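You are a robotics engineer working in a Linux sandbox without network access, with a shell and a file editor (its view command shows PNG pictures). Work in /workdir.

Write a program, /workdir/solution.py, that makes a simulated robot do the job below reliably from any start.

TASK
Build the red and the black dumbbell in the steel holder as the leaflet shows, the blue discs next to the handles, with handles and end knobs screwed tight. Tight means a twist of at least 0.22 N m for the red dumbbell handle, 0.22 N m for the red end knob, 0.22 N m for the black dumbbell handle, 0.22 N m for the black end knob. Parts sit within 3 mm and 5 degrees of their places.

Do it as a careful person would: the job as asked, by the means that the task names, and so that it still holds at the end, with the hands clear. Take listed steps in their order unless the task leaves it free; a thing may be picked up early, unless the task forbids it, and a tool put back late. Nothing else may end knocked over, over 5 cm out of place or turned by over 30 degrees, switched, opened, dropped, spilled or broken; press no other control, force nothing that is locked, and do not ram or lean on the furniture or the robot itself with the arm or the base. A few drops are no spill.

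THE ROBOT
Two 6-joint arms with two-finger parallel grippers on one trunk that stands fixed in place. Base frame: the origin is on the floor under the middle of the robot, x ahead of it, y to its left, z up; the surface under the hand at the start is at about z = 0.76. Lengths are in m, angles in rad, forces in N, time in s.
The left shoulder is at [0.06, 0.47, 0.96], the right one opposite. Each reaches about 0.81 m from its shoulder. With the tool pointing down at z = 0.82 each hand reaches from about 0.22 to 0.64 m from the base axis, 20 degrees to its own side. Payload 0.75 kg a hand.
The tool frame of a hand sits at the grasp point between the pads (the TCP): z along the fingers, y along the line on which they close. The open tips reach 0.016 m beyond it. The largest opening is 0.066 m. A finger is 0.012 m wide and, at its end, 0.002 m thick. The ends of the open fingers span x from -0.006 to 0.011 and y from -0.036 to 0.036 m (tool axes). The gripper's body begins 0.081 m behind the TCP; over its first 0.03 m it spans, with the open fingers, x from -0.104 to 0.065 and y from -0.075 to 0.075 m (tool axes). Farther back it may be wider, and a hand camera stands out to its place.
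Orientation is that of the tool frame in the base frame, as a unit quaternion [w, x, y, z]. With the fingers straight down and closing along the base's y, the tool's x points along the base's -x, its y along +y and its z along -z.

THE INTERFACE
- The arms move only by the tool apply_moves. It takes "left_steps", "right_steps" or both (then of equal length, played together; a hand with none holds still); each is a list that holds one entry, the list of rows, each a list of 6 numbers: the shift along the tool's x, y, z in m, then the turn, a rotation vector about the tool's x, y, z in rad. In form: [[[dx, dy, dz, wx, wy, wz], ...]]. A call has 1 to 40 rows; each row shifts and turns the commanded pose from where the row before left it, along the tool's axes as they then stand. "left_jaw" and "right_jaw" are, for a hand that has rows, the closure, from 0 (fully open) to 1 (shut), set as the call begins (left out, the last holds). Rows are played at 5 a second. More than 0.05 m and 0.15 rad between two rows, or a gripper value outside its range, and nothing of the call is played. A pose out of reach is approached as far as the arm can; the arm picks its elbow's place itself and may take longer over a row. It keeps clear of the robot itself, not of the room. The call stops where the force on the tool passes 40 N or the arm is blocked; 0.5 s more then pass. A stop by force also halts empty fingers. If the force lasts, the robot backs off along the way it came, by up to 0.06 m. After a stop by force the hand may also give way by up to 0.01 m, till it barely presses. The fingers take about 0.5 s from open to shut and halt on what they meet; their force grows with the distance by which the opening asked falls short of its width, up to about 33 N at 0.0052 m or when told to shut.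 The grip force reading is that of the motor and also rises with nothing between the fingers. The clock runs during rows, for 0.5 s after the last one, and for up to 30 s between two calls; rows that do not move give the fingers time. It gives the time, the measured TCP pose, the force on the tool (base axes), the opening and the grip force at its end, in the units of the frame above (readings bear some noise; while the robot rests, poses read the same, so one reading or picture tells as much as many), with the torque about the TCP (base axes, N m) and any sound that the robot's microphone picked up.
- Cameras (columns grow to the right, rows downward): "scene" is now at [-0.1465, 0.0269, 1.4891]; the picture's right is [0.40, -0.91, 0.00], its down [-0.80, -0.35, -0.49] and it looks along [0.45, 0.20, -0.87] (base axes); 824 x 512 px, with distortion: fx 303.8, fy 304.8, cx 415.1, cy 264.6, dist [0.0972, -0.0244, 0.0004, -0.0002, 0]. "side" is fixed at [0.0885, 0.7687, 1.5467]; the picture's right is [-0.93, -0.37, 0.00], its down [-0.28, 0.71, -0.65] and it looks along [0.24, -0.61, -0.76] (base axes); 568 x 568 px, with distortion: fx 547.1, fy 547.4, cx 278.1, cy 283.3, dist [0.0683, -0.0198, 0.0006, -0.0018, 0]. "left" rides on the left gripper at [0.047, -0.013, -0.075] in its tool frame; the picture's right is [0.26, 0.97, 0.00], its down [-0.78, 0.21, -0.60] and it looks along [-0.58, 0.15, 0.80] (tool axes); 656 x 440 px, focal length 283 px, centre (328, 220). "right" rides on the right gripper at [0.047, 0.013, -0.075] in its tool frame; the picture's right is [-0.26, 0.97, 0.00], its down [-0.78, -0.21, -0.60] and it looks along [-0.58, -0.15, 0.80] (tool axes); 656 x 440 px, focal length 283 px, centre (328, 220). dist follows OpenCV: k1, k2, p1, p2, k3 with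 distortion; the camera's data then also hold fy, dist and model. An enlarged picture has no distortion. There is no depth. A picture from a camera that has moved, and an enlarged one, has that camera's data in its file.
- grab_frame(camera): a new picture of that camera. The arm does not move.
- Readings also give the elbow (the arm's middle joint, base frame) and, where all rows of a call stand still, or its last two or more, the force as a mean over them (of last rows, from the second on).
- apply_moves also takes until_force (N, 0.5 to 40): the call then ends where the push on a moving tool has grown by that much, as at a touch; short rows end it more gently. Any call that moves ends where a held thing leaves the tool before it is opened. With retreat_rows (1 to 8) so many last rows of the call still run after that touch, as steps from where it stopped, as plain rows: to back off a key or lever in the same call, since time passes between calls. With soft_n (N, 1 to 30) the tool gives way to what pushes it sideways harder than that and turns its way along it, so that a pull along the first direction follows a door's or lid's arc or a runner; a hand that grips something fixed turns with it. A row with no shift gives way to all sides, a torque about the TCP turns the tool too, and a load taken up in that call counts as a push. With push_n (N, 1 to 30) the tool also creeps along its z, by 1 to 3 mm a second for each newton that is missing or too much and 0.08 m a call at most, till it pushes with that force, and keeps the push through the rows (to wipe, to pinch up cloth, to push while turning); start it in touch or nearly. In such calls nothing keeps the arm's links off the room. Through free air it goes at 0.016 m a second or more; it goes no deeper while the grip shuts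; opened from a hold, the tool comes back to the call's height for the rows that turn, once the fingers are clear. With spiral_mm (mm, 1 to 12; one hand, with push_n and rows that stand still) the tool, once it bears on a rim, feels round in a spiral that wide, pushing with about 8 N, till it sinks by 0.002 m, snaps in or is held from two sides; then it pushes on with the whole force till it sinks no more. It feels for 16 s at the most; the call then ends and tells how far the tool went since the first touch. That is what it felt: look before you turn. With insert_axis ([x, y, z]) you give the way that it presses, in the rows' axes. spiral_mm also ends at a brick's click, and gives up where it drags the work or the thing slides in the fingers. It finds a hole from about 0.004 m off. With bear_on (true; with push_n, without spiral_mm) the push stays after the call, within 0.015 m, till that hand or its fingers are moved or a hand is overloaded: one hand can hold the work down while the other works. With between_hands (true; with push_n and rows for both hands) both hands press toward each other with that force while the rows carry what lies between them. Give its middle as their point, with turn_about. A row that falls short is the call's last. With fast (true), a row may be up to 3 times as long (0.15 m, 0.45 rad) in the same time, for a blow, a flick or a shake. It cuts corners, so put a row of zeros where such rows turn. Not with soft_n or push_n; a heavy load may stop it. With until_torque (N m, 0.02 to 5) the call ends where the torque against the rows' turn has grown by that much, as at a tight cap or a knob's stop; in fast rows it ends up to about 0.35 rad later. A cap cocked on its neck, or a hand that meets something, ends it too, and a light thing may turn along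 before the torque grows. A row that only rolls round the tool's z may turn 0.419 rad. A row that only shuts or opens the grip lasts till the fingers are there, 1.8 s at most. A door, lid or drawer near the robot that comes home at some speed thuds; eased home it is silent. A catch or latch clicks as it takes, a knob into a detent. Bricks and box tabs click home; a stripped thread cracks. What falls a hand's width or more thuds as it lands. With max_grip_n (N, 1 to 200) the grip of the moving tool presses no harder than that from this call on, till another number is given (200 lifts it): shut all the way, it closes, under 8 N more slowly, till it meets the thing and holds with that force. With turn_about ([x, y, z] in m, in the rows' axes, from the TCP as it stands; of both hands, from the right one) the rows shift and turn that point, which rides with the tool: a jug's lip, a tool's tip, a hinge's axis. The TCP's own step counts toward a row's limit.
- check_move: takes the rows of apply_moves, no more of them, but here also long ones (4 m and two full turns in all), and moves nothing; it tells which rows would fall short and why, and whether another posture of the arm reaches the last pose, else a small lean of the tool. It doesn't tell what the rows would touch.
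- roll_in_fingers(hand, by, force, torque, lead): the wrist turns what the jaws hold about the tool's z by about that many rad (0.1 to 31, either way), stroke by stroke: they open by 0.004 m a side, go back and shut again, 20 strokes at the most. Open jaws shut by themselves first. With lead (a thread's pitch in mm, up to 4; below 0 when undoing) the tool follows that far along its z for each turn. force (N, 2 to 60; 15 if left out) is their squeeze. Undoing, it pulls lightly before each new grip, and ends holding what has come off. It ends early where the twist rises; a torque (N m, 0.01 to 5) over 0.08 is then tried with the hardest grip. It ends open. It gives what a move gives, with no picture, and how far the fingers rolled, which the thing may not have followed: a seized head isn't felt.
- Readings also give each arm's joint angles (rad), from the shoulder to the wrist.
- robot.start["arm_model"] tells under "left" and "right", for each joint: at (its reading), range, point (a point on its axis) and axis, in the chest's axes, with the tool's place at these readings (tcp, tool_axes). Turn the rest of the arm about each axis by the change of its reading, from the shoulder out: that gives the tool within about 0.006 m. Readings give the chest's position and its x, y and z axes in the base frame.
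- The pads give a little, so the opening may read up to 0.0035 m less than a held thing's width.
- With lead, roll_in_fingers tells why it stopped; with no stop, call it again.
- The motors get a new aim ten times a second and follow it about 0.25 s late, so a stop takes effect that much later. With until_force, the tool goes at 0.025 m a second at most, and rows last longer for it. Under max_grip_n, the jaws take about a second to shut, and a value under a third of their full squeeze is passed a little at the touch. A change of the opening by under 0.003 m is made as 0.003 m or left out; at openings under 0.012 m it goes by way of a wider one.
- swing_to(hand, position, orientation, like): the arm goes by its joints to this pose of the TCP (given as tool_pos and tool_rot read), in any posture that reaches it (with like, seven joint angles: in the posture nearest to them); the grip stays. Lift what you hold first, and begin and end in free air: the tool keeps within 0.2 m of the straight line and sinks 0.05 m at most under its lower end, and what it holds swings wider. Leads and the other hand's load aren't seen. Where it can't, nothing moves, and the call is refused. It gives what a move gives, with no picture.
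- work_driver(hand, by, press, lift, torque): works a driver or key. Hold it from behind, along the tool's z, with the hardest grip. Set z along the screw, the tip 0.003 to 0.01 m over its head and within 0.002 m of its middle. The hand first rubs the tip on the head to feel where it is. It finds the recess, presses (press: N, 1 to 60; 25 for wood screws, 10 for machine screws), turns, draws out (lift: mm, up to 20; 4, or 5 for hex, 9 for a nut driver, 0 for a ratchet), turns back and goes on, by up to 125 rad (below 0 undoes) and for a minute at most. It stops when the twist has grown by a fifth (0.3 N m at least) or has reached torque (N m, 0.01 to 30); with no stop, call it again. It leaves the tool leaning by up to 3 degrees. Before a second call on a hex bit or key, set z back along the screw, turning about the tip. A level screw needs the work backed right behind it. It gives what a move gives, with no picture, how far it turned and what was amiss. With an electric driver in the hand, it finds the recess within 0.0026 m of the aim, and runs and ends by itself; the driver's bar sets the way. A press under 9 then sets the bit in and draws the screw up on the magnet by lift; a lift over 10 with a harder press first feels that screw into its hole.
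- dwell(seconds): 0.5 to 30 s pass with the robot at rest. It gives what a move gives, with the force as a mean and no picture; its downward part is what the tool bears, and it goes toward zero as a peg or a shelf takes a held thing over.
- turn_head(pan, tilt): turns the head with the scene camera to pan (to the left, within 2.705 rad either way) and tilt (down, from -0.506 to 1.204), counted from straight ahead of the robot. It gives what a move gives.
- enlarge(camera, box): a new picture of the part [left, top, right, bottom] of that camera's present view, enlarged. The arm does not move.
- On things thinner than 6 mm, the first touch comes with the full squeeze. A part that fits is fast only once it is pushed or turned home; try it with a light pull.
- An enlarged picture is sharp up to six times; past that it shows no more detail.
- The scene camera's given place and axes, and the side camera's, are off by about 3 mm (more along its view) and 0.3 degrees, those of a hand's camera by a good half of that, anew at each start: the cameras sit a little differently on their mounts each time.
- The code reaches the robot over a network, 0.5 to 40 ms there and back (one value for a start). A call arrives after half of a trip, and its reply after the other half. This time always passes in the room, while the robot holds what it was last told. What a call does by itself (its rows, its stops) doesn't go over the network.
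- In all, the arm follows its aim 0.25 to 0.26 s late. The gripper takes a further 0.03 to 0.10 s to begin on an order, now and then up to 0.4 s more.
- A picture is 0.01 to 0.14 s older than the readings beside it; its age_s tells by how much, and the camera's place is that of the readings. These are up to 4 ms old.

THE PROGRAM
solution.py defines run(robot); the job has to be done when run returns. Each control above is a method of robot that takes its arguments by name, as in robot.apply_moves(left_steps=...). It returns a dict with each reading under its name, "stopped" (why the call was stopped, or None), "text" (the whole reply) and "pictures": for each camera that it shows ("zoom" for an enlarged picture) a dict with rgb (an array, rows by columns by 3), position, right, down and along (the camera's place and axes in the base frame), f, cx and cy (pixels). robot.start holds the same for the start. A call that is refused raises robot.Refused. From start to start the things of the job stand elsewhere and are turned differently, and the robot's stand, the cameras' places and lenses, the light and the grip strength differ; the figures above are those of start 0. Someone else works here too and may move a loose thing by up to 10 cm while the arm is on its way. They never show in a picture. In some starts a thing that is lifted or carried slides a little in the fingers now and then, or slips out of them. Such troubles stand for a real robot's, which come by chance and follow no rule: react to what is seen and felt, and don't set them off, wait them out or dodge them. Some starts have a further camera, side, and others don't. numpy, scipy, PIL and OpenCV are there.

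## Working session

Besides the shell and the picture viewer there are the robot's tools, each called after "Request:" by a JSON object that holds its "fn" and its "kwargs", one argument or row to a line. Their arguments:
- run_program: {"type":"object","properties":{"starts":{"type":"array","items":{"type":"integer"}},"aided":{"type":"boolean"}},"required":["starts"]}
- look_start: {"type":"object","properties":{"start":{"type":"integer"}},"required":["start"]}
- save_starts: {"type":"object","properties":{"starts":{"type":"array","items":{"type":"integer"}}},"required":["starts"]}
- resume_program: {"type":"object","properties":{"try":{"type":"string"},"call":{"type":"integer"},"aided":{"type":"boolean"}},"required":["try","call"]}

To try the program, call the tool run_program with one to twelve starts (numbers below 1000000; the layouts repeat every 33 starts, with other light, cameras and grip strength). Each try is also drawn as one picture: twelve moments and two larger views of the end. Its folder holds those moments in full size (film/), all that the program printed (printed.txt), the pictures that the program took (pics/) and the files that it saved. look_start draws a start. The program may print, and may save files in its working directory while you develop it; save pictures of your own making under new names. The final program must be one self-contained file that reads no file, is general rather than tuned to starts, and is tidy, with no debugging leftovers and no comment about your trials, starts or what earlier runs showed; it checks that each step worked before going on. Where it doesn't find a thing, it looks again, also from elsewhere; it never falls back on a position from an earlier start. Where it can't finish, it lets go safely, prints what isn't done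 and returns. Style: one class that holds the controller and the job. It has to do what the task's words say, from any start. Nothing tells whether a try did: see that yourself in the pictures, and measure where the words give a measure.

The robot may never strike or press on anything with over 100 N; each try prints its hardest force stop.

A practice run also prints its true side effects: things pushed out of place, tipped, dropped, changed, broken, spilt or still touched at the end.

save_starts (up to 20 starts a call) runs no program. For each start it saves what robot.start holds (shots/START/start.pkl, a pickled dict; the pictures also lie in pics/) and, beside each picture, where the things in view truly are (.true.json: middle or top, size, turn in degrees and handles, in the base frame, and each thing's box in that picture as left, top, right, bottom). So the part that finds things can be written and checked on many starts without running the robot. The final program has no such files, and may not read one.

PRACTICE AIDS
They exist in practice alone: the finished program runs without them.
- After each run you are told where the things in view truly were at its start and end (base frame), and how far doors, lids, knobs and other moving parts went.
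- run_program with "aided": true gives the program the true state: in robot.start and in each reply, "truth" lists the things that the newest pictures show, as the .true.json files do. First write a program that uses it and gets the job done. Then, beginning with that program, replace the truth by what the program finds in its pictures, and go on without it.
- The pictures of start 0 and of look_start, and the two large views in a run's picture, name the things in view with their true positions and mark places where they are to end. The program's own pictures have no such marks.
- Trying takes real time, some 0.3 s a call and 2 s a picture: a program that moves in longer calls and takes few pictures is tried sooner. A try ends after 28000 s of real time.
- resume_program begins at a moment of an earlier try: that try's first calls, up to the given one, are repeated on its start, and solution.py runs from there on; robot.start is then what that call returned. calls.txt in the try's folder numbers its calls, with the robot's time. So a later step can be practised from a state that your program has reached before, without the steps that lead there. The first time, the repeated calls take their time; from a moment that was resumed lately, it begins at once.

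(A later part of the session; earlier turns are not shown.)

```bash
cd /workdir; ls runs | tail -15; for d in runs/031_*; do echo == $d; grep -E '^.{0,12}!(undo|drop)' $d/dev.txt | cut -c1-260; done
```

```text
030_start29
030_start31
030_start5
031_start13
031_start14
031_start16
031_start21
031_start24
031_start27
031_start3
031_start30
031_start31
031_start32
031_start7
031_start8
== runs/031_start13
!drop green disc of the black dumbbell [339.56 -93.49 824.13] p 51
!drop red handle [390.5  255.73 878.1 ] p 75
!undo red handle 1:-0.17 3:-0.17 4:-0.17 5:-0.13 6:-0.20 7:-0.49 8:-0.44 9:-0.49 10:-0.42 11:-0.37 13:-0.32 14:-0.31 15:-0.25 16:-0.22 17:-0.17 19:-0.06
!undo black handle 1:-0.13 2:-0.17 3:-0.16 4:-0.28 5:-0.23 6:-0.63 7:-0.68 8:-0.58 9:-0.51 11:-0.45 13:-0.41 14:-0.36 14:-0.37 16:-0.28 17:-0.26 18:-0.22
!drop yellow disc of the red dumbbell [ 403.79  256.38 1074.54] p 127
!undo red knob 1:-0.24 2:-0.21 3:-0.20 4:-0.40 5:-0.46 6:-0.50 7:-0.51 8:-0.47 10:-0.45 11:-0.35 12:-0.37 14:-0.32 15:-0.29 16:-0.28 17:-0.25 18:-0.18
!undo black knob 1:-0.21 2:-0.25 3:-0.15 4:-0.31 5:-0.36 6:-0.39 7:-0.46 9:-0.41 10:-0.37 11:-0.34 12:-0.31 13:-0.22 15:-0.20 15:-0.18 17:-0.08 18:-0.13
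== runs/031_start14
!undo red handle 2:-0.18 3:-0.10 4:-0.13 5:-0.26 6:-0.27 6:-0.52 8:-0.49 9:-0.46 10:-0.49 11:-0.33 13:-0.28 13:-0.36 15:-0.48 15:-0.52 17:-0.52 18:-0.50
!undo black handle 1:-0.12 2:-0.11 3:-0.17 4:-0.20 6:-0.08 6:-0.41 7:-0.48 8:-0.62 9:-0.62 11:-0.59 12:-0.51 13:-0.45 14:-0.44 16:-0.38 16:-0.35 18:-0.27
!undo red knob 1:-0.21 2:-0.22 3:-0.25 4:-0.28 5:-0.29 6:-0.35 7:-0.53 8:-0.55 9:-0.46 11:-0.46 12:-0.42 13:-0.37 15:-0.33 16:-0.28 17:-0.24 18:-0.25
!undo black knob 1:-0.25 2:-0.26 3:-0.20 5:-0.27 5:-0.32 6:-0.37 7:-0.51 8:-0.48 10:-0.34 11:-0.37 12:-0.31 13:-0.26 15:-0.20 16:-0.16 17:-0.12 18:-0.10
== runs/031_start16
!drop yellow disc of the red dumbbell [279.99 514.76 766.94] p 35
!drop red handle [467.2  200.65 889.5 ] p 95
!drop red handle [538.25 217.33 799.26] p 105
== runs/031_start21
!undo red handle 1:-0.12 3:-0.11 3:-0.19 5:-0.20 6:-0.26 7:-0.30 8:-0.37 9:-0.41 10:-0.50 11:-0.63 12:-0.68 13:-0.72 14:-0.73 15:-0.64 16:-0.54 17:-0.59
!undo black handle 1:-0.09 2:-0.18 4:-0.17 4:-0.21 6:-0.29 6:-0.36 7:-0.45 9:-0.48 10:-0.49 11:-0.42 12:-0.37 13:-0.32 15:-0.28 16:-0.25 17:-0.19 18:-0.16
!drop blue disc of the black dumbbell [325.51  24.99 872.25] p 93
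!undo red knob 1:-0.25 2:-0.26 4:-0.22 5:-0.25 6:-0.29 7:-0.39 7:-0.54 8:-0.61 10:-0.57 11:-0.53 12:-0.41 13:-0.40 15:-0.31 16:-0.25 17:-0.18 19:-0.16
!undo black knob 1:-0.19 2:-0.25 3:-0.21 4:-0.23 5:-0.29 6:-0.40 8:-0.39 9:-0.36 10:-0.29 11:-0.27 12:-0.24 14:-0.15 15:-0.10 16:-0.10 17:-0.09 18:-0.13
== runs/031_start24
!undo red handle 1:-0.16 2:-0.16 3:-0.19 5:-0.12 5:-0.23 6:-0.39 7:-0.56 8:-0.49 10:-0.43 11:-0.41 12:-0.35 13:-0.29 15:-0.24 16:-0.23 17:-0.20 19:-0.12
!undo black handle 1:-0.13 2:-0.11 3:-0.14 5:-0.14 6:-0.16 7:-0.49 7:-0.45 9:-0.45 10:-0.39 11:-0.35 12:-0.33 14:-0.26 15:-0.20 16:-0.19 17:-0.13 18:-0.13
!undo red knob 1:-0.24 2:-0.21 3:-0.20 4:-0.27 6:-0.26 6:-0.43 8:-0.38 9:-0.40 10:-0.33 11:-0.30 13:-0.26 14:-0.25 15:-0.14 16:-0.15 17:-0.11 18:-0.11
!drop black knob [443.47 -27.97 770.71] p 135
!undo black knob 2:-0.19 3:-0.18 4:-0.27 5:-0.27 6:-0.35 7:-0.47 8:-0.38 9:-0.32 10:-0.31 12:-0.25 13:-0.23 14:-0.14 15:-0.14 17:-0.13 18:-0.14 19:-0.04
== runs/031_start27
!drop black end [497.58  31.84 848.81] p 31
!undo red handle 1:-0.14 2:-0.15 4:-0.11 4:-0.24 5:-0.25 6:-0.29 7:-0.42 8:-0.46 10:-0.57 11:-0.59 12:-0.54 13:-0.50 14:-0.45 16:-0.42 17:-0.39 18:-0.36
!undo black handle 1:-0.13 3:-0.17 4:-0.21 5:-0.25 6:-0.27 6:-0.40 8:-0.50 9:-0.48 10:-0.40 11:-0.42 13:-0.31 14:-0.32 15:-0.24 16:-0.21 17:-0.15 19:-0.09
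!drop yellow disc of the black dumbbell [ 339.47  -80.19 1070.47] p 141
!undo red knob 1:-0.17 2:-0.18 3:-0.12 4:-0.26 5:-0.30 6:-0.39 7:-0.43 8:-0.58 10:-0.50 10:-0.44 12:-0.37 13:-0.30 14:-0.29 16:-0.21 17:-0.13 18:-0.06
!undo black knob 1:-0.15 2:-0.18 3:-0.34 5:-0.29 6:-0.36 7:-0.50 8:-0.54 9:-0.49 10:-0.38 11:-0.40 13:-0.23 14:-0.28 15:-0.08 16:-0.13 18:-0.14 19:-0.08
== runs/031_start3
!undo red handle 1:-0.12 3:-0.13 4:-0.19 5:-0.25 6:-0.22 7:-0.26 8:-0.37 9:-0.41 10:-0.56 11:-0.56 12:-0.50 14:-0.43 15:-0.44 16:-0.35 17:-0.32 18:-0.29
!drop black handle [339.7  -33.74 798.56] p 84
!undo black handle 1:-0.13 2:-0.09 3:-0.09 5:-0.19 6:-0.26 7:-0.19 8:-0.26 9:-0.43 10:-0.48 11:-0.36 12:-0.37 13:-0.34 14:-0.29 16:-0.23 17:-0.18 19:-0.14
!undo red knob 1:-0.13 2:-0.23 4:-0.22 4:-0.33 6:-0.34 7:-0.38 8:-0.51 9:-0.49 10:-0.42 11:-0.36 13:-0.32 14:-0.24 15:-0.24 16:-0.14 17:-0.10 19:-0.08
!undo black knob 1:-0.23 2:-0.20 3:-0.22 4:-0.18 5:-0.29 6:-0.28 8:-0.45 8:-0.41 9:-0.39 11:-0.33 12:-0.27 14:-0.22 15:-0.15 16:-0.08 17:-0.11 19:-0.12
== runs/031_start30
== runs/031_start31
!drop black end [331.21  23.59 787.95] p 29
!undo red handle 1:-0.16 2:-0.13 3:-0.22 4:-0.28 6:-0.19 6:-0.44 7:-0.49 8:-0.51 9:-0.57 11:-0.51 12:-0.50 13:-0.41 14:-0.41 16:-0.31 17:-0.23 18:-0.25
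!undo black handle 2:-0.18 3:-0.13 3:-0.18 5:-0.24 6:-0.21 6:-0.55 8:-0.50 9:-0.47 10:-0.39 11:-0.36 13:-0.31 14:-0.29 15:-0.25 16:-0.18 17:-0.18 19:-0.10
!undo red knob 1:-0.21 2:-0.30 3:-0.20 5:-0.25 5:-0.28 6:-0.56 7:-0.51 8:-0.45 10:-0.45 11:-0.39 12:-0.37 13:-0.30 15:-0.28 16:-0.28 17:-0.20 18:-0.16
!drop black knob [ 331.5   -21.29 1028.96] p 154
!undo black knob 1:-0.14 3:-0.13 3:-0.39 5:-0.33 6:-0.36 7:-0.48 8:-0.44 9:-0.37 10:-0.38 11:-0.35 13:-0.32 14:-0.28 15:-0.20 17:-0.22 17:-0.15 19:-0.11
== runs/031_start32
!undo red handle 1:-0.13 2:-0.16 3:-0.23 4:-0.24 5:-0.29 6:-0.43 7:-0.49 9:-0.62 9:-0.72 10:-0.74 11:-0.80 12:-0.79 13:-0.73 14:-0.68 16:-0.60 17:-0.54
!undo black handle 1:-0.11 3:-0.17 3:-0.24 4:-0.27 5:-0.31 6:-0.59 7:-0.52 9:-0.46 10:-0.50 11:-0.44 12:-0.34 13:-0.30 15:-0.21 16:-0.22 17:-0.17 18:-0.09
!undo red knob 1:-0.24 2:-0.22 3:-0.22 4:-0.28 6:-0.31 6:-0.50 7:-0.45 9:-0.47 10:-0.41 11:-0.36 12:-0.33 14:-0.30 15:-0.31 16:-0.27 17:-0.19 18:-0.19
!undo black knob 1:-0.14 2:-0.14 3:-0.31 4:-0.38 5:-0.34 6:-0.42 8:-0.45 9:-0.42 10:-0.37 11:-0.30 12:-0.33 14:-0.28 15:-0.26 16:-0.25 17:-0.18 18:-0.12
== runs/031_start7
!drop green disc of the black dumbbell [278.79 -28.22 787.44] p 53
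!undo red handle 2:-0.11 2:-0.12 3:-0.25 4:-0.24 6:-0.19 6:-0.41 7:-0.51 9:-0.44 10:-0.43 11:-0.39 12:-0.34 13:-0.35 15:-0.22 16:-0.23 18:-0.17 19:-0.15
!undo black handle 1:-0.20 2:-0.20 3:-0.19 5:-0.20 6:-0.21 6:-0.42 8:-0.45 9:-0.45 10:-0.40 11:-0.34 13:-0.27 14:-0.24 15:-0.22 16:-0.16 17:-0.11 18:-0.10
!undo red knob 1:-0.23 2:-0.20 3:-0.19 5:-0.23 5:-0.26 6:-0.46 7:-0.44 9:-0.40 10:-0.38 11:-0.30 13:-0.25 14:-0.11 15:-0.08 16:-0.10 17:-0.10 19:-0.12
!undo black knob 1:-0.09 2:-0.12 3:-0.22 4:-0.32 5:-0.34 6:-0.33 7:-0.51 8:-0.47 10:-0.44 11:-0.40 12:-0.39 13:-0.33 15:-0.28 16:-0.22 17:-0.19 18:-0.24
== runs/031_start8
!drop red handle [426.12 510.42 765.99] p 72
!undo red handle 1:-0.15 2:-0.15 4:-0.17 5:-0.16 6:-0.31 6:-0.55 8:-0.51 9:-0.48 10:-0.44 11:-0.39 13:-0.33 14:-0.31 15:-0.24 16:-0.22 17:-0.19 19:-0.16
!drop black handle [275.68 -33.27 790.19] p 86
!undo black handle 1:-0.13 2:-0.13 3:-0.21 5:-0.29 6:-0.23 7:-0.53 8:-0.47 9:-0.44 10:-0.40 12:-0.13 13:-0.07 14:-0.10 15:-0.11 16:-0.10 17:-0.07 19:-0.06
!undo red knob 1:-0.27 2:-0.19 4:-0.21 4:-0.33 6:-0.32 6:-0.35 8:-0.48 9:-0.42 10:-0.38 11:-0.37 13:-0.31 14:-0.34 15:-0.30 16:-0.25 17:-0.08 18:-0.15
!undo black knob 1:-0.22 2:-0.22 3:-0.23 5:-0.24 5:-0.28 6:-0.46 8:-0.41 8:-0.44 10:-0.41 11:-0.37 13:-0.35 14:-0.27 15:-0.30 16:-0.27 17:-0.14 19:-0.17
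```

```bash
cd /workdir; sed -n 1,500p dev/main.py
```

```text
"""Builds the red and the black dumbbell in the steel holder, in the order of the leaflet.

The head camera finds the parts. Each arm is then calibrated from its own camera's views of the
discs, and every grip and every fit is aimed by that camera. Parts that the arm next to the holder
cannot reach are set down for it by the other arm.
"""
from contextlib import suppress
from itertools import combinations, product
from types import SimpleNamespace as Record

import cv2
import numpy as np
from numpy.linalg import norm
from scipy.optimize import least_squares
from scipy.spatial.transform import Rotation


def rot(vector):
    return cv2.Rodrigues(np.asarray(vector, float))[0]


def rotvec(matrix):
    return Rotation.from_matrix(matrix).as_rotvec()


def wrap(angle, period=2 * np.pi):
    return (angle + period / 2) % period - period / 2


def orthonormal(matrix):
    left, _, right = np.linalg.svd(matrix)
    return left @ right


def turn_between(start, end):
    """The shortest turn from one unit vector to another, as a rotation vector."""
    axis = np.cross(start, end)
    return axis / max(norm(axis), 1e-9) * np.arctan2(norm(axis), start @ end)


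def tool_frame(yaw, lean=0.0):
    """The tool pointing down, turned by yaw, its tips leaning in the direction of yaw."""
    return rot(UP * yaw) @ DOWN @ rot([0, -lean, 0])


def yaw_and_tilt(frame):
    tilt = turn_between(UP, -frame[:, 2])
    level = rot(-tilt) @ frame @ DOWN
    return heading(level[:, 0]), tilt


def lathe(profile, sides=48):
    """Points on rings of (radius, height) round the z axis."""
    angles = (np.arange(sides) + 0.5) * 2 * np.pi / sides
    return np.vstack([np.c_[r * np.cos(angles), r * np.sin(angles), np.full(sides, z)] for r, z in profile])


def puck(radius, height, sides=48, holes=(), rod=()):
    """The shape of a chamfered disc or hexagon, with a hole's edges or a rod on top."""
    profile = [(radius - 0.002, 0), (radius, 0.002), (radius, height - 0.002), (radius - 0.002, height)]
    rod = [(r, z + height) for r, z in rod]
    details = [lathe([edge], sides) for edge in profile] + [lathe([edge]) for edge in (*holes, *rod[-1:])]
    core = radius * np.cos(np.pi / sides)
    return dict(body=lathe(profile, sides), hull=lathe(profile, sides), rings=[], details=details + [lathe(rod, 24)] if rod else details,
                solid=[(core - 0.001, 0.0013), (core, 0.002), (core, height - 0.002), (core - 0.001, height - 0.0013), *rod],
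                radius=radius, shoulder=height, height=rod[-1][1] if rod else height)


def disc(radius, height, mass):
    holes = [(0.0077, 0), (0.0065, 0.0012), (0.0065, height - 0.0012), (0.0077, height)]
    return Record(**puck(radius, height, holes=holes), grip=(0.010, 2 * radius), righting_grips=[(0.010, 2 * radius)], mass=mass)


def resting(shape, frame):
    """The way from the spot under the middle of a part that rests in this attitude to its origin."""
    points = shape.hull @ frame.T
    return -np.r_[points.mean(0)[:2], points[:, 2].min()]


def flipped(shape, pose):
    """The pose in which a part's body fills the same room the other way up."""
    return Record(pos=pose.pos + pose.frame[:, 2] * shape.shoulder, frame=pose.frame * [1, -1, -1])


def tilt_of(frame):
    return np.arccos(np.clip(frame[2, 2], -1, 1))


def heading(vector):
    return np.arctan2(vector[..., 1], vector[..., 0])


def corners(low, high):
    return np.stack(np.meshgrid(*zip(low, high)), -1).reshape(-1, 3)


def lattice(*ranges):
    """All combinations of steps, for ranges given as (half width, step)."""
    axes = [np.arange(-round(half / step), round(half / step) + 1) * step for half, step in ranges]
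    return np.stack(np.meshgrid(*axes), -1).reshape(-1, len(axes))


def project(view, points):
    seen = (points - view.pos) @ view.axes
    return view.centre + view.f * seen[..., :2] / np.maximum(seen[..., 2:], 0.005)


def sample(image, pixels):
    pixels = pixels.astype(np.float32)
    return cv2.remap(image, pixels[..., 0], pixels[..., 1], cv2.INTER_LINEAR)


UP = np.array([0.0, 0.0, 1.0])
DOWN = np.diag([-1.0, 1.0, -1.0])

# Heights and sizes in metres. A part's origin is the middle of its underside.
TABLE, TRAY, SOCKET_FLOOR, SOCKET_RIM = 0.760, 0.764, 0.7725, 0.781
SOCKET_OFFSET, HEX_FLATS, THREAD_PITCH = 0.058, 0.042, 0.00175
DISCS = ('yellow', 'green', 'blue')
LEAFLET = ('end', 'yellow', 'green', 'blue', 'handle', 'blue', 'green', 'yellow', 'knob')
# Profiles, as (radius, height).
ROD = [(0.006, 0.0001), (0.00615, 0.0537), (0.00605, 0.0646), (0.005, 0.066), (0.005, 0.067)]
RUBBER = [(0.014, 0.012), (0.0152, 0.03), (0.016, 0.062), (0.0152, 0.094), (0.014, 0.112)]
SPINDLE = [(0.02, 0.001), (0.02, 0.007), *RUBBER, (0.02, 0.117), (0.02, 0.123), (0.019, 0.124), *((r, z + 0.124) for r, z in ROD)]
# body: the coloured piece; hull: what it rests on; rings: further edges; details: edges that only a
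# close-up shows; solid: the profile that may hide these edges; shoulder: where the next part comes
# to lie; grip: the height and width at which it is carried; turning_grip: the same, for screwing it;
# righting_grips: the same, for standing it up.
KINDS = dict(
    yellow=disc(0.024, 0.015, 0.2), green=disc(0.027, 0.0175, 0.3), blue=disc(0.029, 0.020, 0.4),
    knob=Record(**puck(0.02425, 0.022, 6), grip=(0.011, HEX_FLATS), turning_grip=(0.014, HEX_FLATS),
                righting_grips=[(0.011, HEX_FLATS)], mass=0.22),
    end=Record(**puck(0.02425, 0.022, 6, rod=ROD), grip=(0.074, 0.012), righting_grips=[(0.068, 0.012), (0.05, 0.012)], mass=0.3),
    handle=Record(body=lathe(RUBBER, 24), hull=lathe([(0.02, 0), (0.02, 0.124)]), rings=[lathe([SPINDLE[i]]) for i in (1, 8)],
                  details=[lathe([SPINDLE[i]]) for i in (0, 7, 9, -1)] + [lathe(SPINDLE[10:], 24)], solid=SPINDLE, radius=0.020,
                  shoulder=0.124, height=0.191, grip=(0.140, 0.012), turning_grip=(0.119, 0.040),
                  righting_grips=[(0.119, 0.040), (0.145, 0.012), (0.175, 0.012)], mass=0.45))
# How far over their seats the threaded parts rest before they are screwed, and the twist that they get.
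THREADS, TIGHT = dict(handle=0.0053, knob=0.0106), 0.36
HOLDER = Record(body=corners((-0.105, -0.05, 0.001), (0.105, 0.05, 0.0095)), hull=np.zeros((1, 3)), details=[], solid=[],
                rings=[lathe([(0.0338, SOCKET_RIM - TABLE)], 6) + [side * SOCKET_OFFSET, 0, 0] for side in (-1, 1)])
SOCKET = Record(body=None, rings=[lathe([(r, SOCKET_RIM - SOCKET_FLOOR)], 6) for r in (0.0338, 0.0268)], details=[], solid=[])
KNOB_HOLE = Record(body=None, rings=[lathe([(0.0065, 0)])], details=[], solid=[])
ROD_TIP = Record(body=None, rings=[], details=[lathe([ROD[i]], 32) - UP * 0.067 for i in (1, 2, 4)],
                 solid=[(r, z - 0.067) for r, z in ROD])
# Attitudes in which a fallen part is looked for, and how far a fit may shift and turn from a guess.
ATTITUDES = [rot(UP * yaw) @ rot([0, tilt, 0]) for tilt, step, end in ((90, 12, 180), (70, 20, 360), (45, 30, 360), (22, 45, 360))
             for tilt, yaw in np.radians([(tilt, yaw) for yaw in range(0, end, step)])]
STANDING, RAISED, FALLEN = np.array([[0.005, 0.005, 0, 0, 0, 0.3], [0.005, 0.005, 0.003, 0, 0, 0.3], [0.005, 0.005, 0.004, 0.12, 0.12, 0.12]])

# The arm: its moving joints, how far friction lets each lag, and the stiffness of each (N m / rad).
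JOINTS = [0, 1, 3, 4, 5, 6]
DEADBAND = np.radians([0.2, 0.38, 0.42, 0.12, 0.17, 0.32])
STIFFNESS = np.array([170.0, 170.0, 170.0, 60.0, 40.0, 20.0])
BACK_OFF = np.array([1, -1, -1, 1, 1, 1])
SIDEWAYS = np.array([True, False, False, True, False, True])
RUN_UP = (1, 1, 1, 0.85, 0.7, 0.6, 0.5, 0.4, 0.3, 0.2, 0.1, 0, 0)
UPPER_ARM, FOREARM, HAND, REACH, ROLL_RANGE = 0.3058, 0.300, 0.1997, 0.592, np.radians(165)
PINCH = np.array([0.0015, 0.0, 0.008])
GRIPPER = [((-0.104, -0.075, -0.16), (0.065, 0.075, -0.081)), ((0.025, -0.035, -0.11), (0.07, 0.035, -0.058)),
           ((-0.015, -0.06, -0.081), (0.025, 0.06, -0.03)), ((-0.006, -0.042, -0.03), (0.015, 0.042, 0.016))]
# Expected size of the calibration's terms: joint offsets, shift and tilt of the arm's base,
# shift and tilt of its camera.
FIT_SPREAD = np.repeat([0.05, 0.05, 0.006, 0.006, 0.002, 0.003], 3)
LEANS, MOST_LEAN = np.radians([0, 8, 14, 20, 26, 32, -14, -26]), np.radians(38)
HEXAGON = np.arange(6) * np.pi / 3
ATTEMPTS = 7


class DumbbellBuilder:
    def __init__(self, robot):
        self.robot, self.reply, self.troubles = robot, robot.start, (RuntimeError, ValueError, robot.Refused)
        self.arms = {name: self.new_arm(name) for name in ('left', 'right')}
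        self.parts, self.holder, self.bare_table, self.felt = [], None, [], []
        self.towers = {colour: Record(colour=colour, parts=[], side=0) for colour in ('red', 'black')}

    # ---------------------------------------------------------------- arm model

    def new_arm(self, name):
        model, chest = self.reply['arm_model'][name], np.array(self.reply['chest position'])
        axes, points = np.array(model['axis'])[JOINTS], np.array(model['point'])[JOINTS] + chest
        arm = Record(name=name, at=np.array(model['at'])[JOINTS], axes=axes / norm(axes, axis=1)[:, None],
                     points=points, shoulder=points[1], tcp=np.array(model['tcp']) + chest,
                     frame=orthonormal(np.array(model['tool_axes']).T), fit=np.zeros(18),
                     lead=np.zeros(6), mounts=[], camera=None, held=None, parked=False)
        arm.aim = arm.anchor = self.joints(arm)
        return arm

    def chain(self, arm, q):
        """The TCP's place and axes, and the Jacobian, at these joint angles."""
        turn, shift, axes, points = np.eye(3), np.zeros(3), [], []
        for axis, point, angle in zip(arm.axes, arm.points, q - arm.at):
            axes.append(turn @ axis)
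            points.append(turn @ point + shift)
            step = rot(axis * angle)
            shift, turn = shift + turn @ (point - step @ point), turn @ step
        pos, axes = turn @ arm.tcp + shift, np.array(axes)
        return pos, turn @ arm.frame, np.vstack([np.cross(axes, pos - np.array(points)).T, axes.T])

    def inverse(self, arm, pos, frame, q):
        for _ in range(40):
            here, axes, jacobian = self.chain(arm, q)
            miss = np.r_[pos - here, rotvec(frame @ axes.T)]
            if norm(miss) < 1e-7:
                return q
            step = np.linalg.solve(jacobian.T @ jacobian + 1e-8 * np.eye(6), jacobian.T @ miss)
            q = q + step * min(1, 0.4 / abs(step).max())
        raise RuntimeError(f'the {arm.name} arm cannot reach {np.round(pos, 3)}')

    def joints(self, arm):
        """The joints' readings, made finer by the tool's pose unless the elbow is straight."""
        q, (w, x, y, z) = np.array(self.reply[arm.name + '_joint angles'])[JOINTS], self.reply[arm.name + '_tool_rot']
        if q[2] < 0.4:
            return q
        return self.inverse(arm, np.array(self.reply[arm.name + '_tool_pos']), Rotation.from_quat([x, y, z, w]).as_matrix(), q)

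    def pose(self, arm, q=None, fit=None):
        """Where the tool truly is when the joints read q."""
        q, fit = self.joints(arm) if q is None else q, arm.fit if fit is None else fit
        pos, frame, _ = self.chain(arm, q + fit[:6])
        tilt = rot(fit[9:12])
        return tilt @ (pos - arm.shoulder) + arm.shoulder + fit[6:9], tilt @ frame

    def joints_for(self, arm, pos, frame, near):
        back = rot(-arm.fit[9:12])
        pos = back @ (pos - arm.shoulder - arm.fit[6:9]) + arm.shoulder
        return self.inverse(arm, pos, back @ frame, near + arm.fit[:6]) - arm.fit[:6]

    def sag(self, arm, q):
        """How far the joints must be led to carry what the hand holds."""
        mass = arm.held.part.shape.mass if arm.held else 0.0
        return self.chain(arm, q)[2][2] * 9.81 * mass / STIFFNESS

    def bearing(self, arm, pos):
        return heading(pos - arm.shoulder)

    def overreach(self, arm, pos, frame):
        return norm(pos - HAND * frame[..., 2] - arm.shoulder - arm.fit[6:9], axis=-1) - REACH

    def within_reach(self, arm, points, frames, anchor=np.zeros(3)):
        """Tool poses with the tool's point `anchor` at the points, leant outward as far as reach demands."""
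        points, frames = np.reshape(points, (-1, 3)), np.array(frames).reshape(-1, 3, 3)
        bearing = self.bearing(arm, points)
        outward = np.c_[np.sin(bearing), -np.cos(bearing), np.zeros(len(points))]
        for _ in range(8):
            excess = np.clip(self.overreach(arm, points - frames @ anchor, frames), 0, 0.03)
            if excess.max() < 0.0003:
                break
            frames = Rotation.from_rotvec(outward * excess[:, None] / 0.17).as_matrix() @ frames
        return points - frames @ anchor, frames

    # ---------------------------------------------------------------- motion

    def command(self, arm, aims, jaw=None, **options):
        """Leads the joints through the aims; tells why it stopped, if it did. Rows hold four decimals."""
        rows, (pos, frame, _) = [], self.chain(arm, arm.aim)
        for aim in aims:
            end, axes, _ = self.chain(arm, aim)
            count = int(max(norm(end - pos) / 0.045, norm(rotvec(frame.T @ axes)) / 0.14)) + 1
            for q in np.linspace(arm.aim, aim, count + 1)[1:]:
                end, axes, _ = self.chain(arm, q)
                row = np.r_[frame.T @ (end - pos), rotvec(frame.T @ axes)].round(4)
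                pos, frame = pos + frame @ row[:3], frame @ rot(row[3:])
                rows.append(row.tolist())
            arm.aim = aim
        arm.aim = self.inverse(arm, pos, frame, arm.aim)
        if jaw is not None:
            options[arm.name + '_jaw'] = jaw
        arm.parked = False
        for first in range(0, len(rows), 40):
            self.reply = self.robot.apply_moves(**{arm.name + '_steps': [rows[first:first + 40]]}, **options)
            if self.reply['stopped']:
                arm.aim = arm.anchor = self.joints(arm)
                arm.lead = np.zeros(6)
                break
        if arm.held and self.gap(arm) < arm.held.gap - 0.008:
            (pos, frame), part = self.pose(arm), arm.held.part
            part.pos, part.frame = np.r_[(pos + frame @ arm.held.pos)[:2], TRAY], np.eye(3)
            part.lost, arm.held = True, None
            raise RuntimeError(f'the {part.name} slipped out of the {arm.name} hand')
        if self.reply['stopped'] and 'until_torque' not in options:
            raise RuntimeError(f'the {arm.name} arm was stopped: {self.reply["stopped"]}')
        return self.reply['stopped']

    def follow(self, arm, poses, **options):
        """Takes the tool through true poses, leading each joint by its friction and its load."""
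        aims = []
        for pos, frame in poses:
            goal = self.joints_for(arm, pos, frame, arm.anchor)
            moved = abs(goal - arm.anchor) > 0.001
            arm.lead = np.where(moved, np.sign(goal - arm.anchor) * DEADBAND, arm.lead)
            arm.anchor = np.where(moved, goal, arm.anchor)
            aims.append(goal + arm.lead + self.sag(arm, goal))
        return self.command(arm, aims + aims[-1:], **options)

    def settle(self, arm):
        """In free air the motors' aim, which no reading tells, lies within the friction of the joints."""
        q = arm.anchor = self.joints(arm)
        arm.lead = np.clip(arm.aim - self.sag(arm, q) - q, -DEADBAND, DEADBAND)
        arm.aim = q + arm.lead + self.sag(arm, q)

    def line(self, arm, start, end, step=0.03):
        """Poses on a straight line; the hand turns the way round that its wrist allows."""
        (pos0, frame0), (pos1, frame1) = start, end
        (yaw0, tilt0), (yaw1, tilt1) = yaw_and_tilt(frame0), yaw_and_tilt(frame1)
        yaw0, yaw1 = (self.bearing(arm, p) + wrap(y - self.bearing(arm, p)) for p, y in ((pos0, yaw0), (pos1, yaw1)))
        count = int(max(norm(pos1 - pos0) / step, np.hypot(yaw1 - yaw0, norm(tilt1 - tilt0)) / 0.12)) + 1
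        share = np.linspace(0, 1, count + 1)[1:, None]
        frames = Rotation.from_rotvec(tilt0 + share * (tilt1 - tilt0)) * Rotation.from_rotvec(UP * (yaw0 + share * (yaw1 - yaw0)))
        return self.within_reach(arm, pos0 + share * (pos1 - pos0), frames.as_matrix() @ DOWN)

    def glide(self, arm, pos, frame, step=0.015):
        self.follow(arm, zip(*self.line(arm, self.pose(arm), (pos, frame), step)))
        self.settle(arm)

    def align(self, arm, pos, frame, tolerance):
        """Comes to rest on a pose from above.

        The joints stick, so those that move the hand sideways and those that move it up and out
        each repeat the same run-up until they have stopped in the right place."""
        point = arm.held.pos if arm.held else PINCH
        goal = self.joints_for(arm, pos, frame, self.joints(arm))
        rising = np.linalg.solve(self.chain(arm, goal)[2], [0, 0, 0.012, 0, 0, 0])
        side = np.where(abs(rising) > DEADBAND / 2, np.sign(rising), BACK_OFF)
        back, sag = side * np.clip(abs(rising), 3 * DEADBAND, 0.1), self.sag(arm, goal)
        arm.lead, astray, q = np.where(SIDEWAYS, 0, -side * DEADBAND), np.ones(6, bool), goal
        for attempt in range(10):
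            end = np.where(astray, goal - side * DEADBAND, q + arm.lead) + sag
            self.command(arm, [end + astray * back * share for share in RUN_UP])
            q = self.joints(arm)
            here, axes = self.pose(arm, q)
            miss = (here + axes @ point - pos - frame @ point) @ rot(UP * self.bearing(arm, pos))
            out, across, up = abs(miss) > np.array([1, 1, 3]) * tolerance * (1 + attempt / 8)
            tried, astray = astray, np.where(SIDEWAYS, across, out or up)
            arm.aim = arm.aim + tried * (q - goal) * np.where(astray, 0.9 if attempt == 0 else 0.5, 1)
            if not astray.any():
                break
        arm.anchor = q

    def plumb(self, arm, height, step=0.003):
        """Takes the TCP straight up or down to a height; gives how far above that it stays."""
        pos, frame = self.pose(arm, arm.anchor)
        heights = np.linspace(pos[2], height, int(abs(height - pos[2]) / step) + 2)[1:]
        points = np.array([[pos[0], pos[1], z] for z in heights])
        self.follow(arm, zip(*self.within_reach(arm, points, [frame] * len(points))))
        return self.pose(arm)[0][2] - height

    def sink(self, arm, height, slack, step=0.0015):
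        """Goes down to a height, and presses on gently while it lags; tells whether it came within `slack`."""
        return any(self.plumb(arm, height - extra, step) - extra < slack for extra in (0, 0.003, 0.006))

    def gap(self, arm):
        return self.reply[arm.name + '_finger_gap']

    def open_hand(self, arm):
        for _ in range(3):
            self.command(arm, [arm.aim] * 2, jaw=0, max_grip_n=200)
            if self.gap(arm) > 0.063:
                break

    def shut_hand(self, arm, force=200):
        for _ in range(4):
            self.command(arm, [arm.aim] * 2, jaw=1, max_grip_n=force)
            if self.reply[arm.name + '_grasp_force'] > min(15, 0.7 * force):
                break

    # ---------------------------------------------------------------- room to move

    def obstacles(self, ignore=(), above=0.0):
        """Rows of x, y, z and radius for the parts, the trays' pins, the things behind the work and all that was felt."""
        rows = [[*(part.slot + UP * 0.01), 0.007] for part in self.parts if norm(part.slot - part.pos) > 0.01] + self.felt
        for part in self.parts:
            if not any(part is other for other in [*ignore, *(arm.held.part for arm in self.arms.values() if arm.held)]):
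                shape, bulge = part.shape, UP * np.sin(tilt_of(part.frame))
                for top, radius in ((shape.shoulder, shape.radius), (shape.height, 0.006)):
                    rows += [[*(part.pos + part.frame[:, 2] * h + bulge * radius), radius] for h in np.arange(top, 0, -0.025)]
        back = max(part.slot[0] for part in self.parts) + 0.11
        rows += [[back + 0.4 * (z - TABLE), y, z, 0.01] for z in (0.86, 0.89, 0.92, 0.95, 0.98)
                 for y in self.holder.pos[1] + np.arange(-0.24, 0.25, 0.04)]
        return np.array([row for row in rows if row[2] > above])

    def forearm(self, arm, positions, frames):
        """For each tool pose, the wrist and the way to it from the elbow."""
        wrist = positions - HAND * frames[..., 2]
        span = norm(wrist - arm.shoulder, axis=1)[:, None]
        along = (wrist - arm.shoulder) / span
        upward = UP - along * along[:, 2:]
        rise = np.sqrt(np.maximum(UPPER_ARM * FOREARM - span ** 2 / 4, 0))
        return wrist, along * span / 2 - upward / norm(upward, axis=1)[:, None] * rise

    def clearance(self, arm, positions, frames, obstacles):
        """For each tool pose, the least distance of gripper, load and forearm from the obstacles."""
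        points, radii = obstacles[:, :3], obstacles[:, 3]
        local = (points - positions[:, None]) @ frames
        boxes = [(low, high, 0.0) for low, high in GRIPPER]
        if arm.held:
            shape, held = arm.held.part.shape, arm.held
            for h in np.arange(0, shape.shoulder, 0.025):
                foot = held.pos + held.frame[:, 2] * h
                boxes.append((foot - 0.025 * UP, foot, shape.radius))
        least = np.full(len(positions), np.inf)
        for low, high, rounding in boxes:
            outside = np.maximum(np.array(low) - local, local - high)
            sideways = np.hypot(*np.maximum(outside[..., :2], 0).transpose(2, 0, 1)) + np.minimum(outside[..., :2].max(-1), 0)
            least = np.minimum(least, np.maximum(sideways - radii - rounding, outside[..., 2]).min(1))
        wrist, forearm = self.forearm(arm, positions, frames)
        offset = points - (wrist - forearm)[:, None]
        share = np.clip(offset @ forearm[..., None] / FOREARM ** 2, 0, 1)
        return np.minimum(least, (norm(offset - share * forearm[:, None], axis=2) - radii - 0.04).min(1))

    def travel(self, arm, pos, frame):
        """Moves from one pose in free air to another, over or round whatever stands between them."""
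        start, axes = self.pose(arm)
        obstacles = self.obstacles(above=TRAY + 0.03)
        hang = norm(arm.held.pos) if arm.held else 0.016
        across = np.cross(UP, pos - start) / max(norm((pos - start)[:2]), 1e-6)
        best = (np.inf, None)
        for height in np.arange(TRAY + 0.05 + hang, 1.12 + hang / 2, 0.03):
            first, last = (np.r_[p[:2], max(p[2], height)] for p in (start, pos))
            climb = first[2] - start[2] + last[2] - pos[2]
            for swerve in (0, 0.06, -0.06, 0.12, -0.12, 0.18, -0.18):
                if climb + abs(swerve) > best[0]:
                    continue
                points, frames = self.line(arm, (first, axes), (last, frame), 0.03 / (1 + 8 * abs(swerve)))
                bow = np.sin(np.linspace(0, np.pi, len(points) + 1)[1:, None]) * across * swerve
                points, frames = self.within_reach(arm, points + bow, frames)
                reach = norm((points - arm.shoulder)[:, :2], axis=1)
                room = self.clearance(arm, points, frames, obstacles)
                cost = (climb + abs(swerve) + 20 * np.maximum(0.03 - room, 0).max() + 4 * np.maximum(0.03 - room, 0).mean()
                        + 20 * max(0.2 - reach.min(), 0) + 2 * max(0.85 + frames[:, 2, 2].max(), 0))
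                if cost < best[0]:
                    best = (cost, first, last, list(zip(points, frames)))
        _, first, last, poses = best
        rise = list(zip(*self.line(arm, (start, axes), (first, axes), 0.02)))
        descent = list(zip(*self.line(arm, (last, frame), (pos, frame), 0.02)))
        self.follow(arm, rise + poses + descent)
        self.settle(arm)

    def park(self, arm):
        if not arm.parked:
            pos = arm.shoulder + [0.24, 0.13 * np.sign(arm.shoulder[1]), 0.14]
            if self.parts:
                self.travel(arm, pos, tool_frame(0))
            else:
                start, axes = self.pose(arm)
                self.glide(arm, np.r_[start[:2], max(start[2], pos[2])], axes, 0.03)
                self.glide(arm, pos, tool_frame(0), 0.04)
            arm.parked = True

    def strain(self, arm, point, rise, frames, obstacles):
        """For each attitude of the tool, the cost of having its pinch at a point and up to `rise` above.

        It grows near the end of the reach, near obstacles and the table, and with the wrist straight or bent hard.
        The least room that the tool has there is given along with it."""
        cost, least, body = 0, np.inf, np.vstack([corners(*box) for box in GRIPPER[:2]])
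        for height in (0, rise):
            positions = point + UP * height - frames @ PINCH
            excess = self.overreach(arm, positions, frames)
            room = np.minimum(self.clearance(arm, positions, frames, obstacles), positions[:, 2] + (frames[:, 2] @ body.T).min(1) - TABLE)
            bend = np.arccos(np.clip((self.forearm(arm, positions, frames)[1] * frames[..., 2]).sum(1) / FOREARM, -1, 1))
            cost = (cost + 1000 * np.maximum(excess, 0) + 20 * np.maximum(excess + 0.015, 0)
                    + 3000 * np.maximum(0.018 - room, 0) ** 2 + 30 * np.maximum(abs(bend - 1.2) - 0.85, 0))
            least = np.minimum(least, room)
        return cost, least

    def posture(self, arm, point, rise, lean, obstacles, yaws=None):
        """The best of these yaws, or of all, for the tool to have its pinch at a point; with its cost."""
        bearing = self.bearing(arm, point)
        rolls = np.radians(np.arange(-150, 151, 15)) if yaws is None else wrap(np.asarray(yaws) - bearing)
        frames = np.array([tool_frame(bearing + roll, lean) for roll in rolls])
        cost, room = self.strain(arm, point, rise, frames, obstacles)
        cost += 0.1 * abs(rolls) + abs(lean) + 6 * lean ** 2 + 100 * (abs(rolls) > ROLL_RANGE - abs(lean) / 3)
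        return Record(arm=arm, cost=cost.min(), room=room[cost.argmin()], yaw=bearing + rolls[cost.argmin()], lean=lean)

    def station(self, arm, place, distance, roll, lean=0.0):
        """Takes the hand's camera to about this distance over a place, or higher where something is in the way."""
        frame = tool_frame(self.bearing(arm, place) + roll, lean)
        pos = place - frame @ [0.047 - 0.3 * distance, 0, distance - 0.075]
        while self.clearance(arm, *self.within_reach(arm, pos, frame), self.obstacles())[0] < 0.03 and pos[2] < 1.1:
            pos = pos + UP * 0.03
        self.travel(arm, pos, frame)

    # ---------------------------------------------------------------- seeing

    def look(self, camera, around=None, width=None):
        """A picture with its camera; enlarged to `width` pixels round a pixel if these are given."""
        if around is None:
            picture = self.robot.grab_frame(camera=camera)['pictures'][camera]
        else:
            full = np.array(self.robot.start['pictures'][camera]['rgb'].shape[1::-1])
            size = np.round(full * min(width / full[0], 1))
            corner = np.clip(np.round(around - size / 2), 0, full - size)
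            box = [int(v) for v in (*corner, *(corner + size))]
            picture = self.robot.enlarge(camera=camera, box=box)['pictures']['zoom']
        view = self.new_view(picture)
        if camera in self.arms:
            arm = self.arms[camera]
            view.q, view.gap = self.joints(arm), self.gap(arm)
            pos, frame, _ = self.chain(arm, view.q)
            view.mount = np.c_[frame.T @ view.axes, frame.T @ (view.pos - pos)]
```

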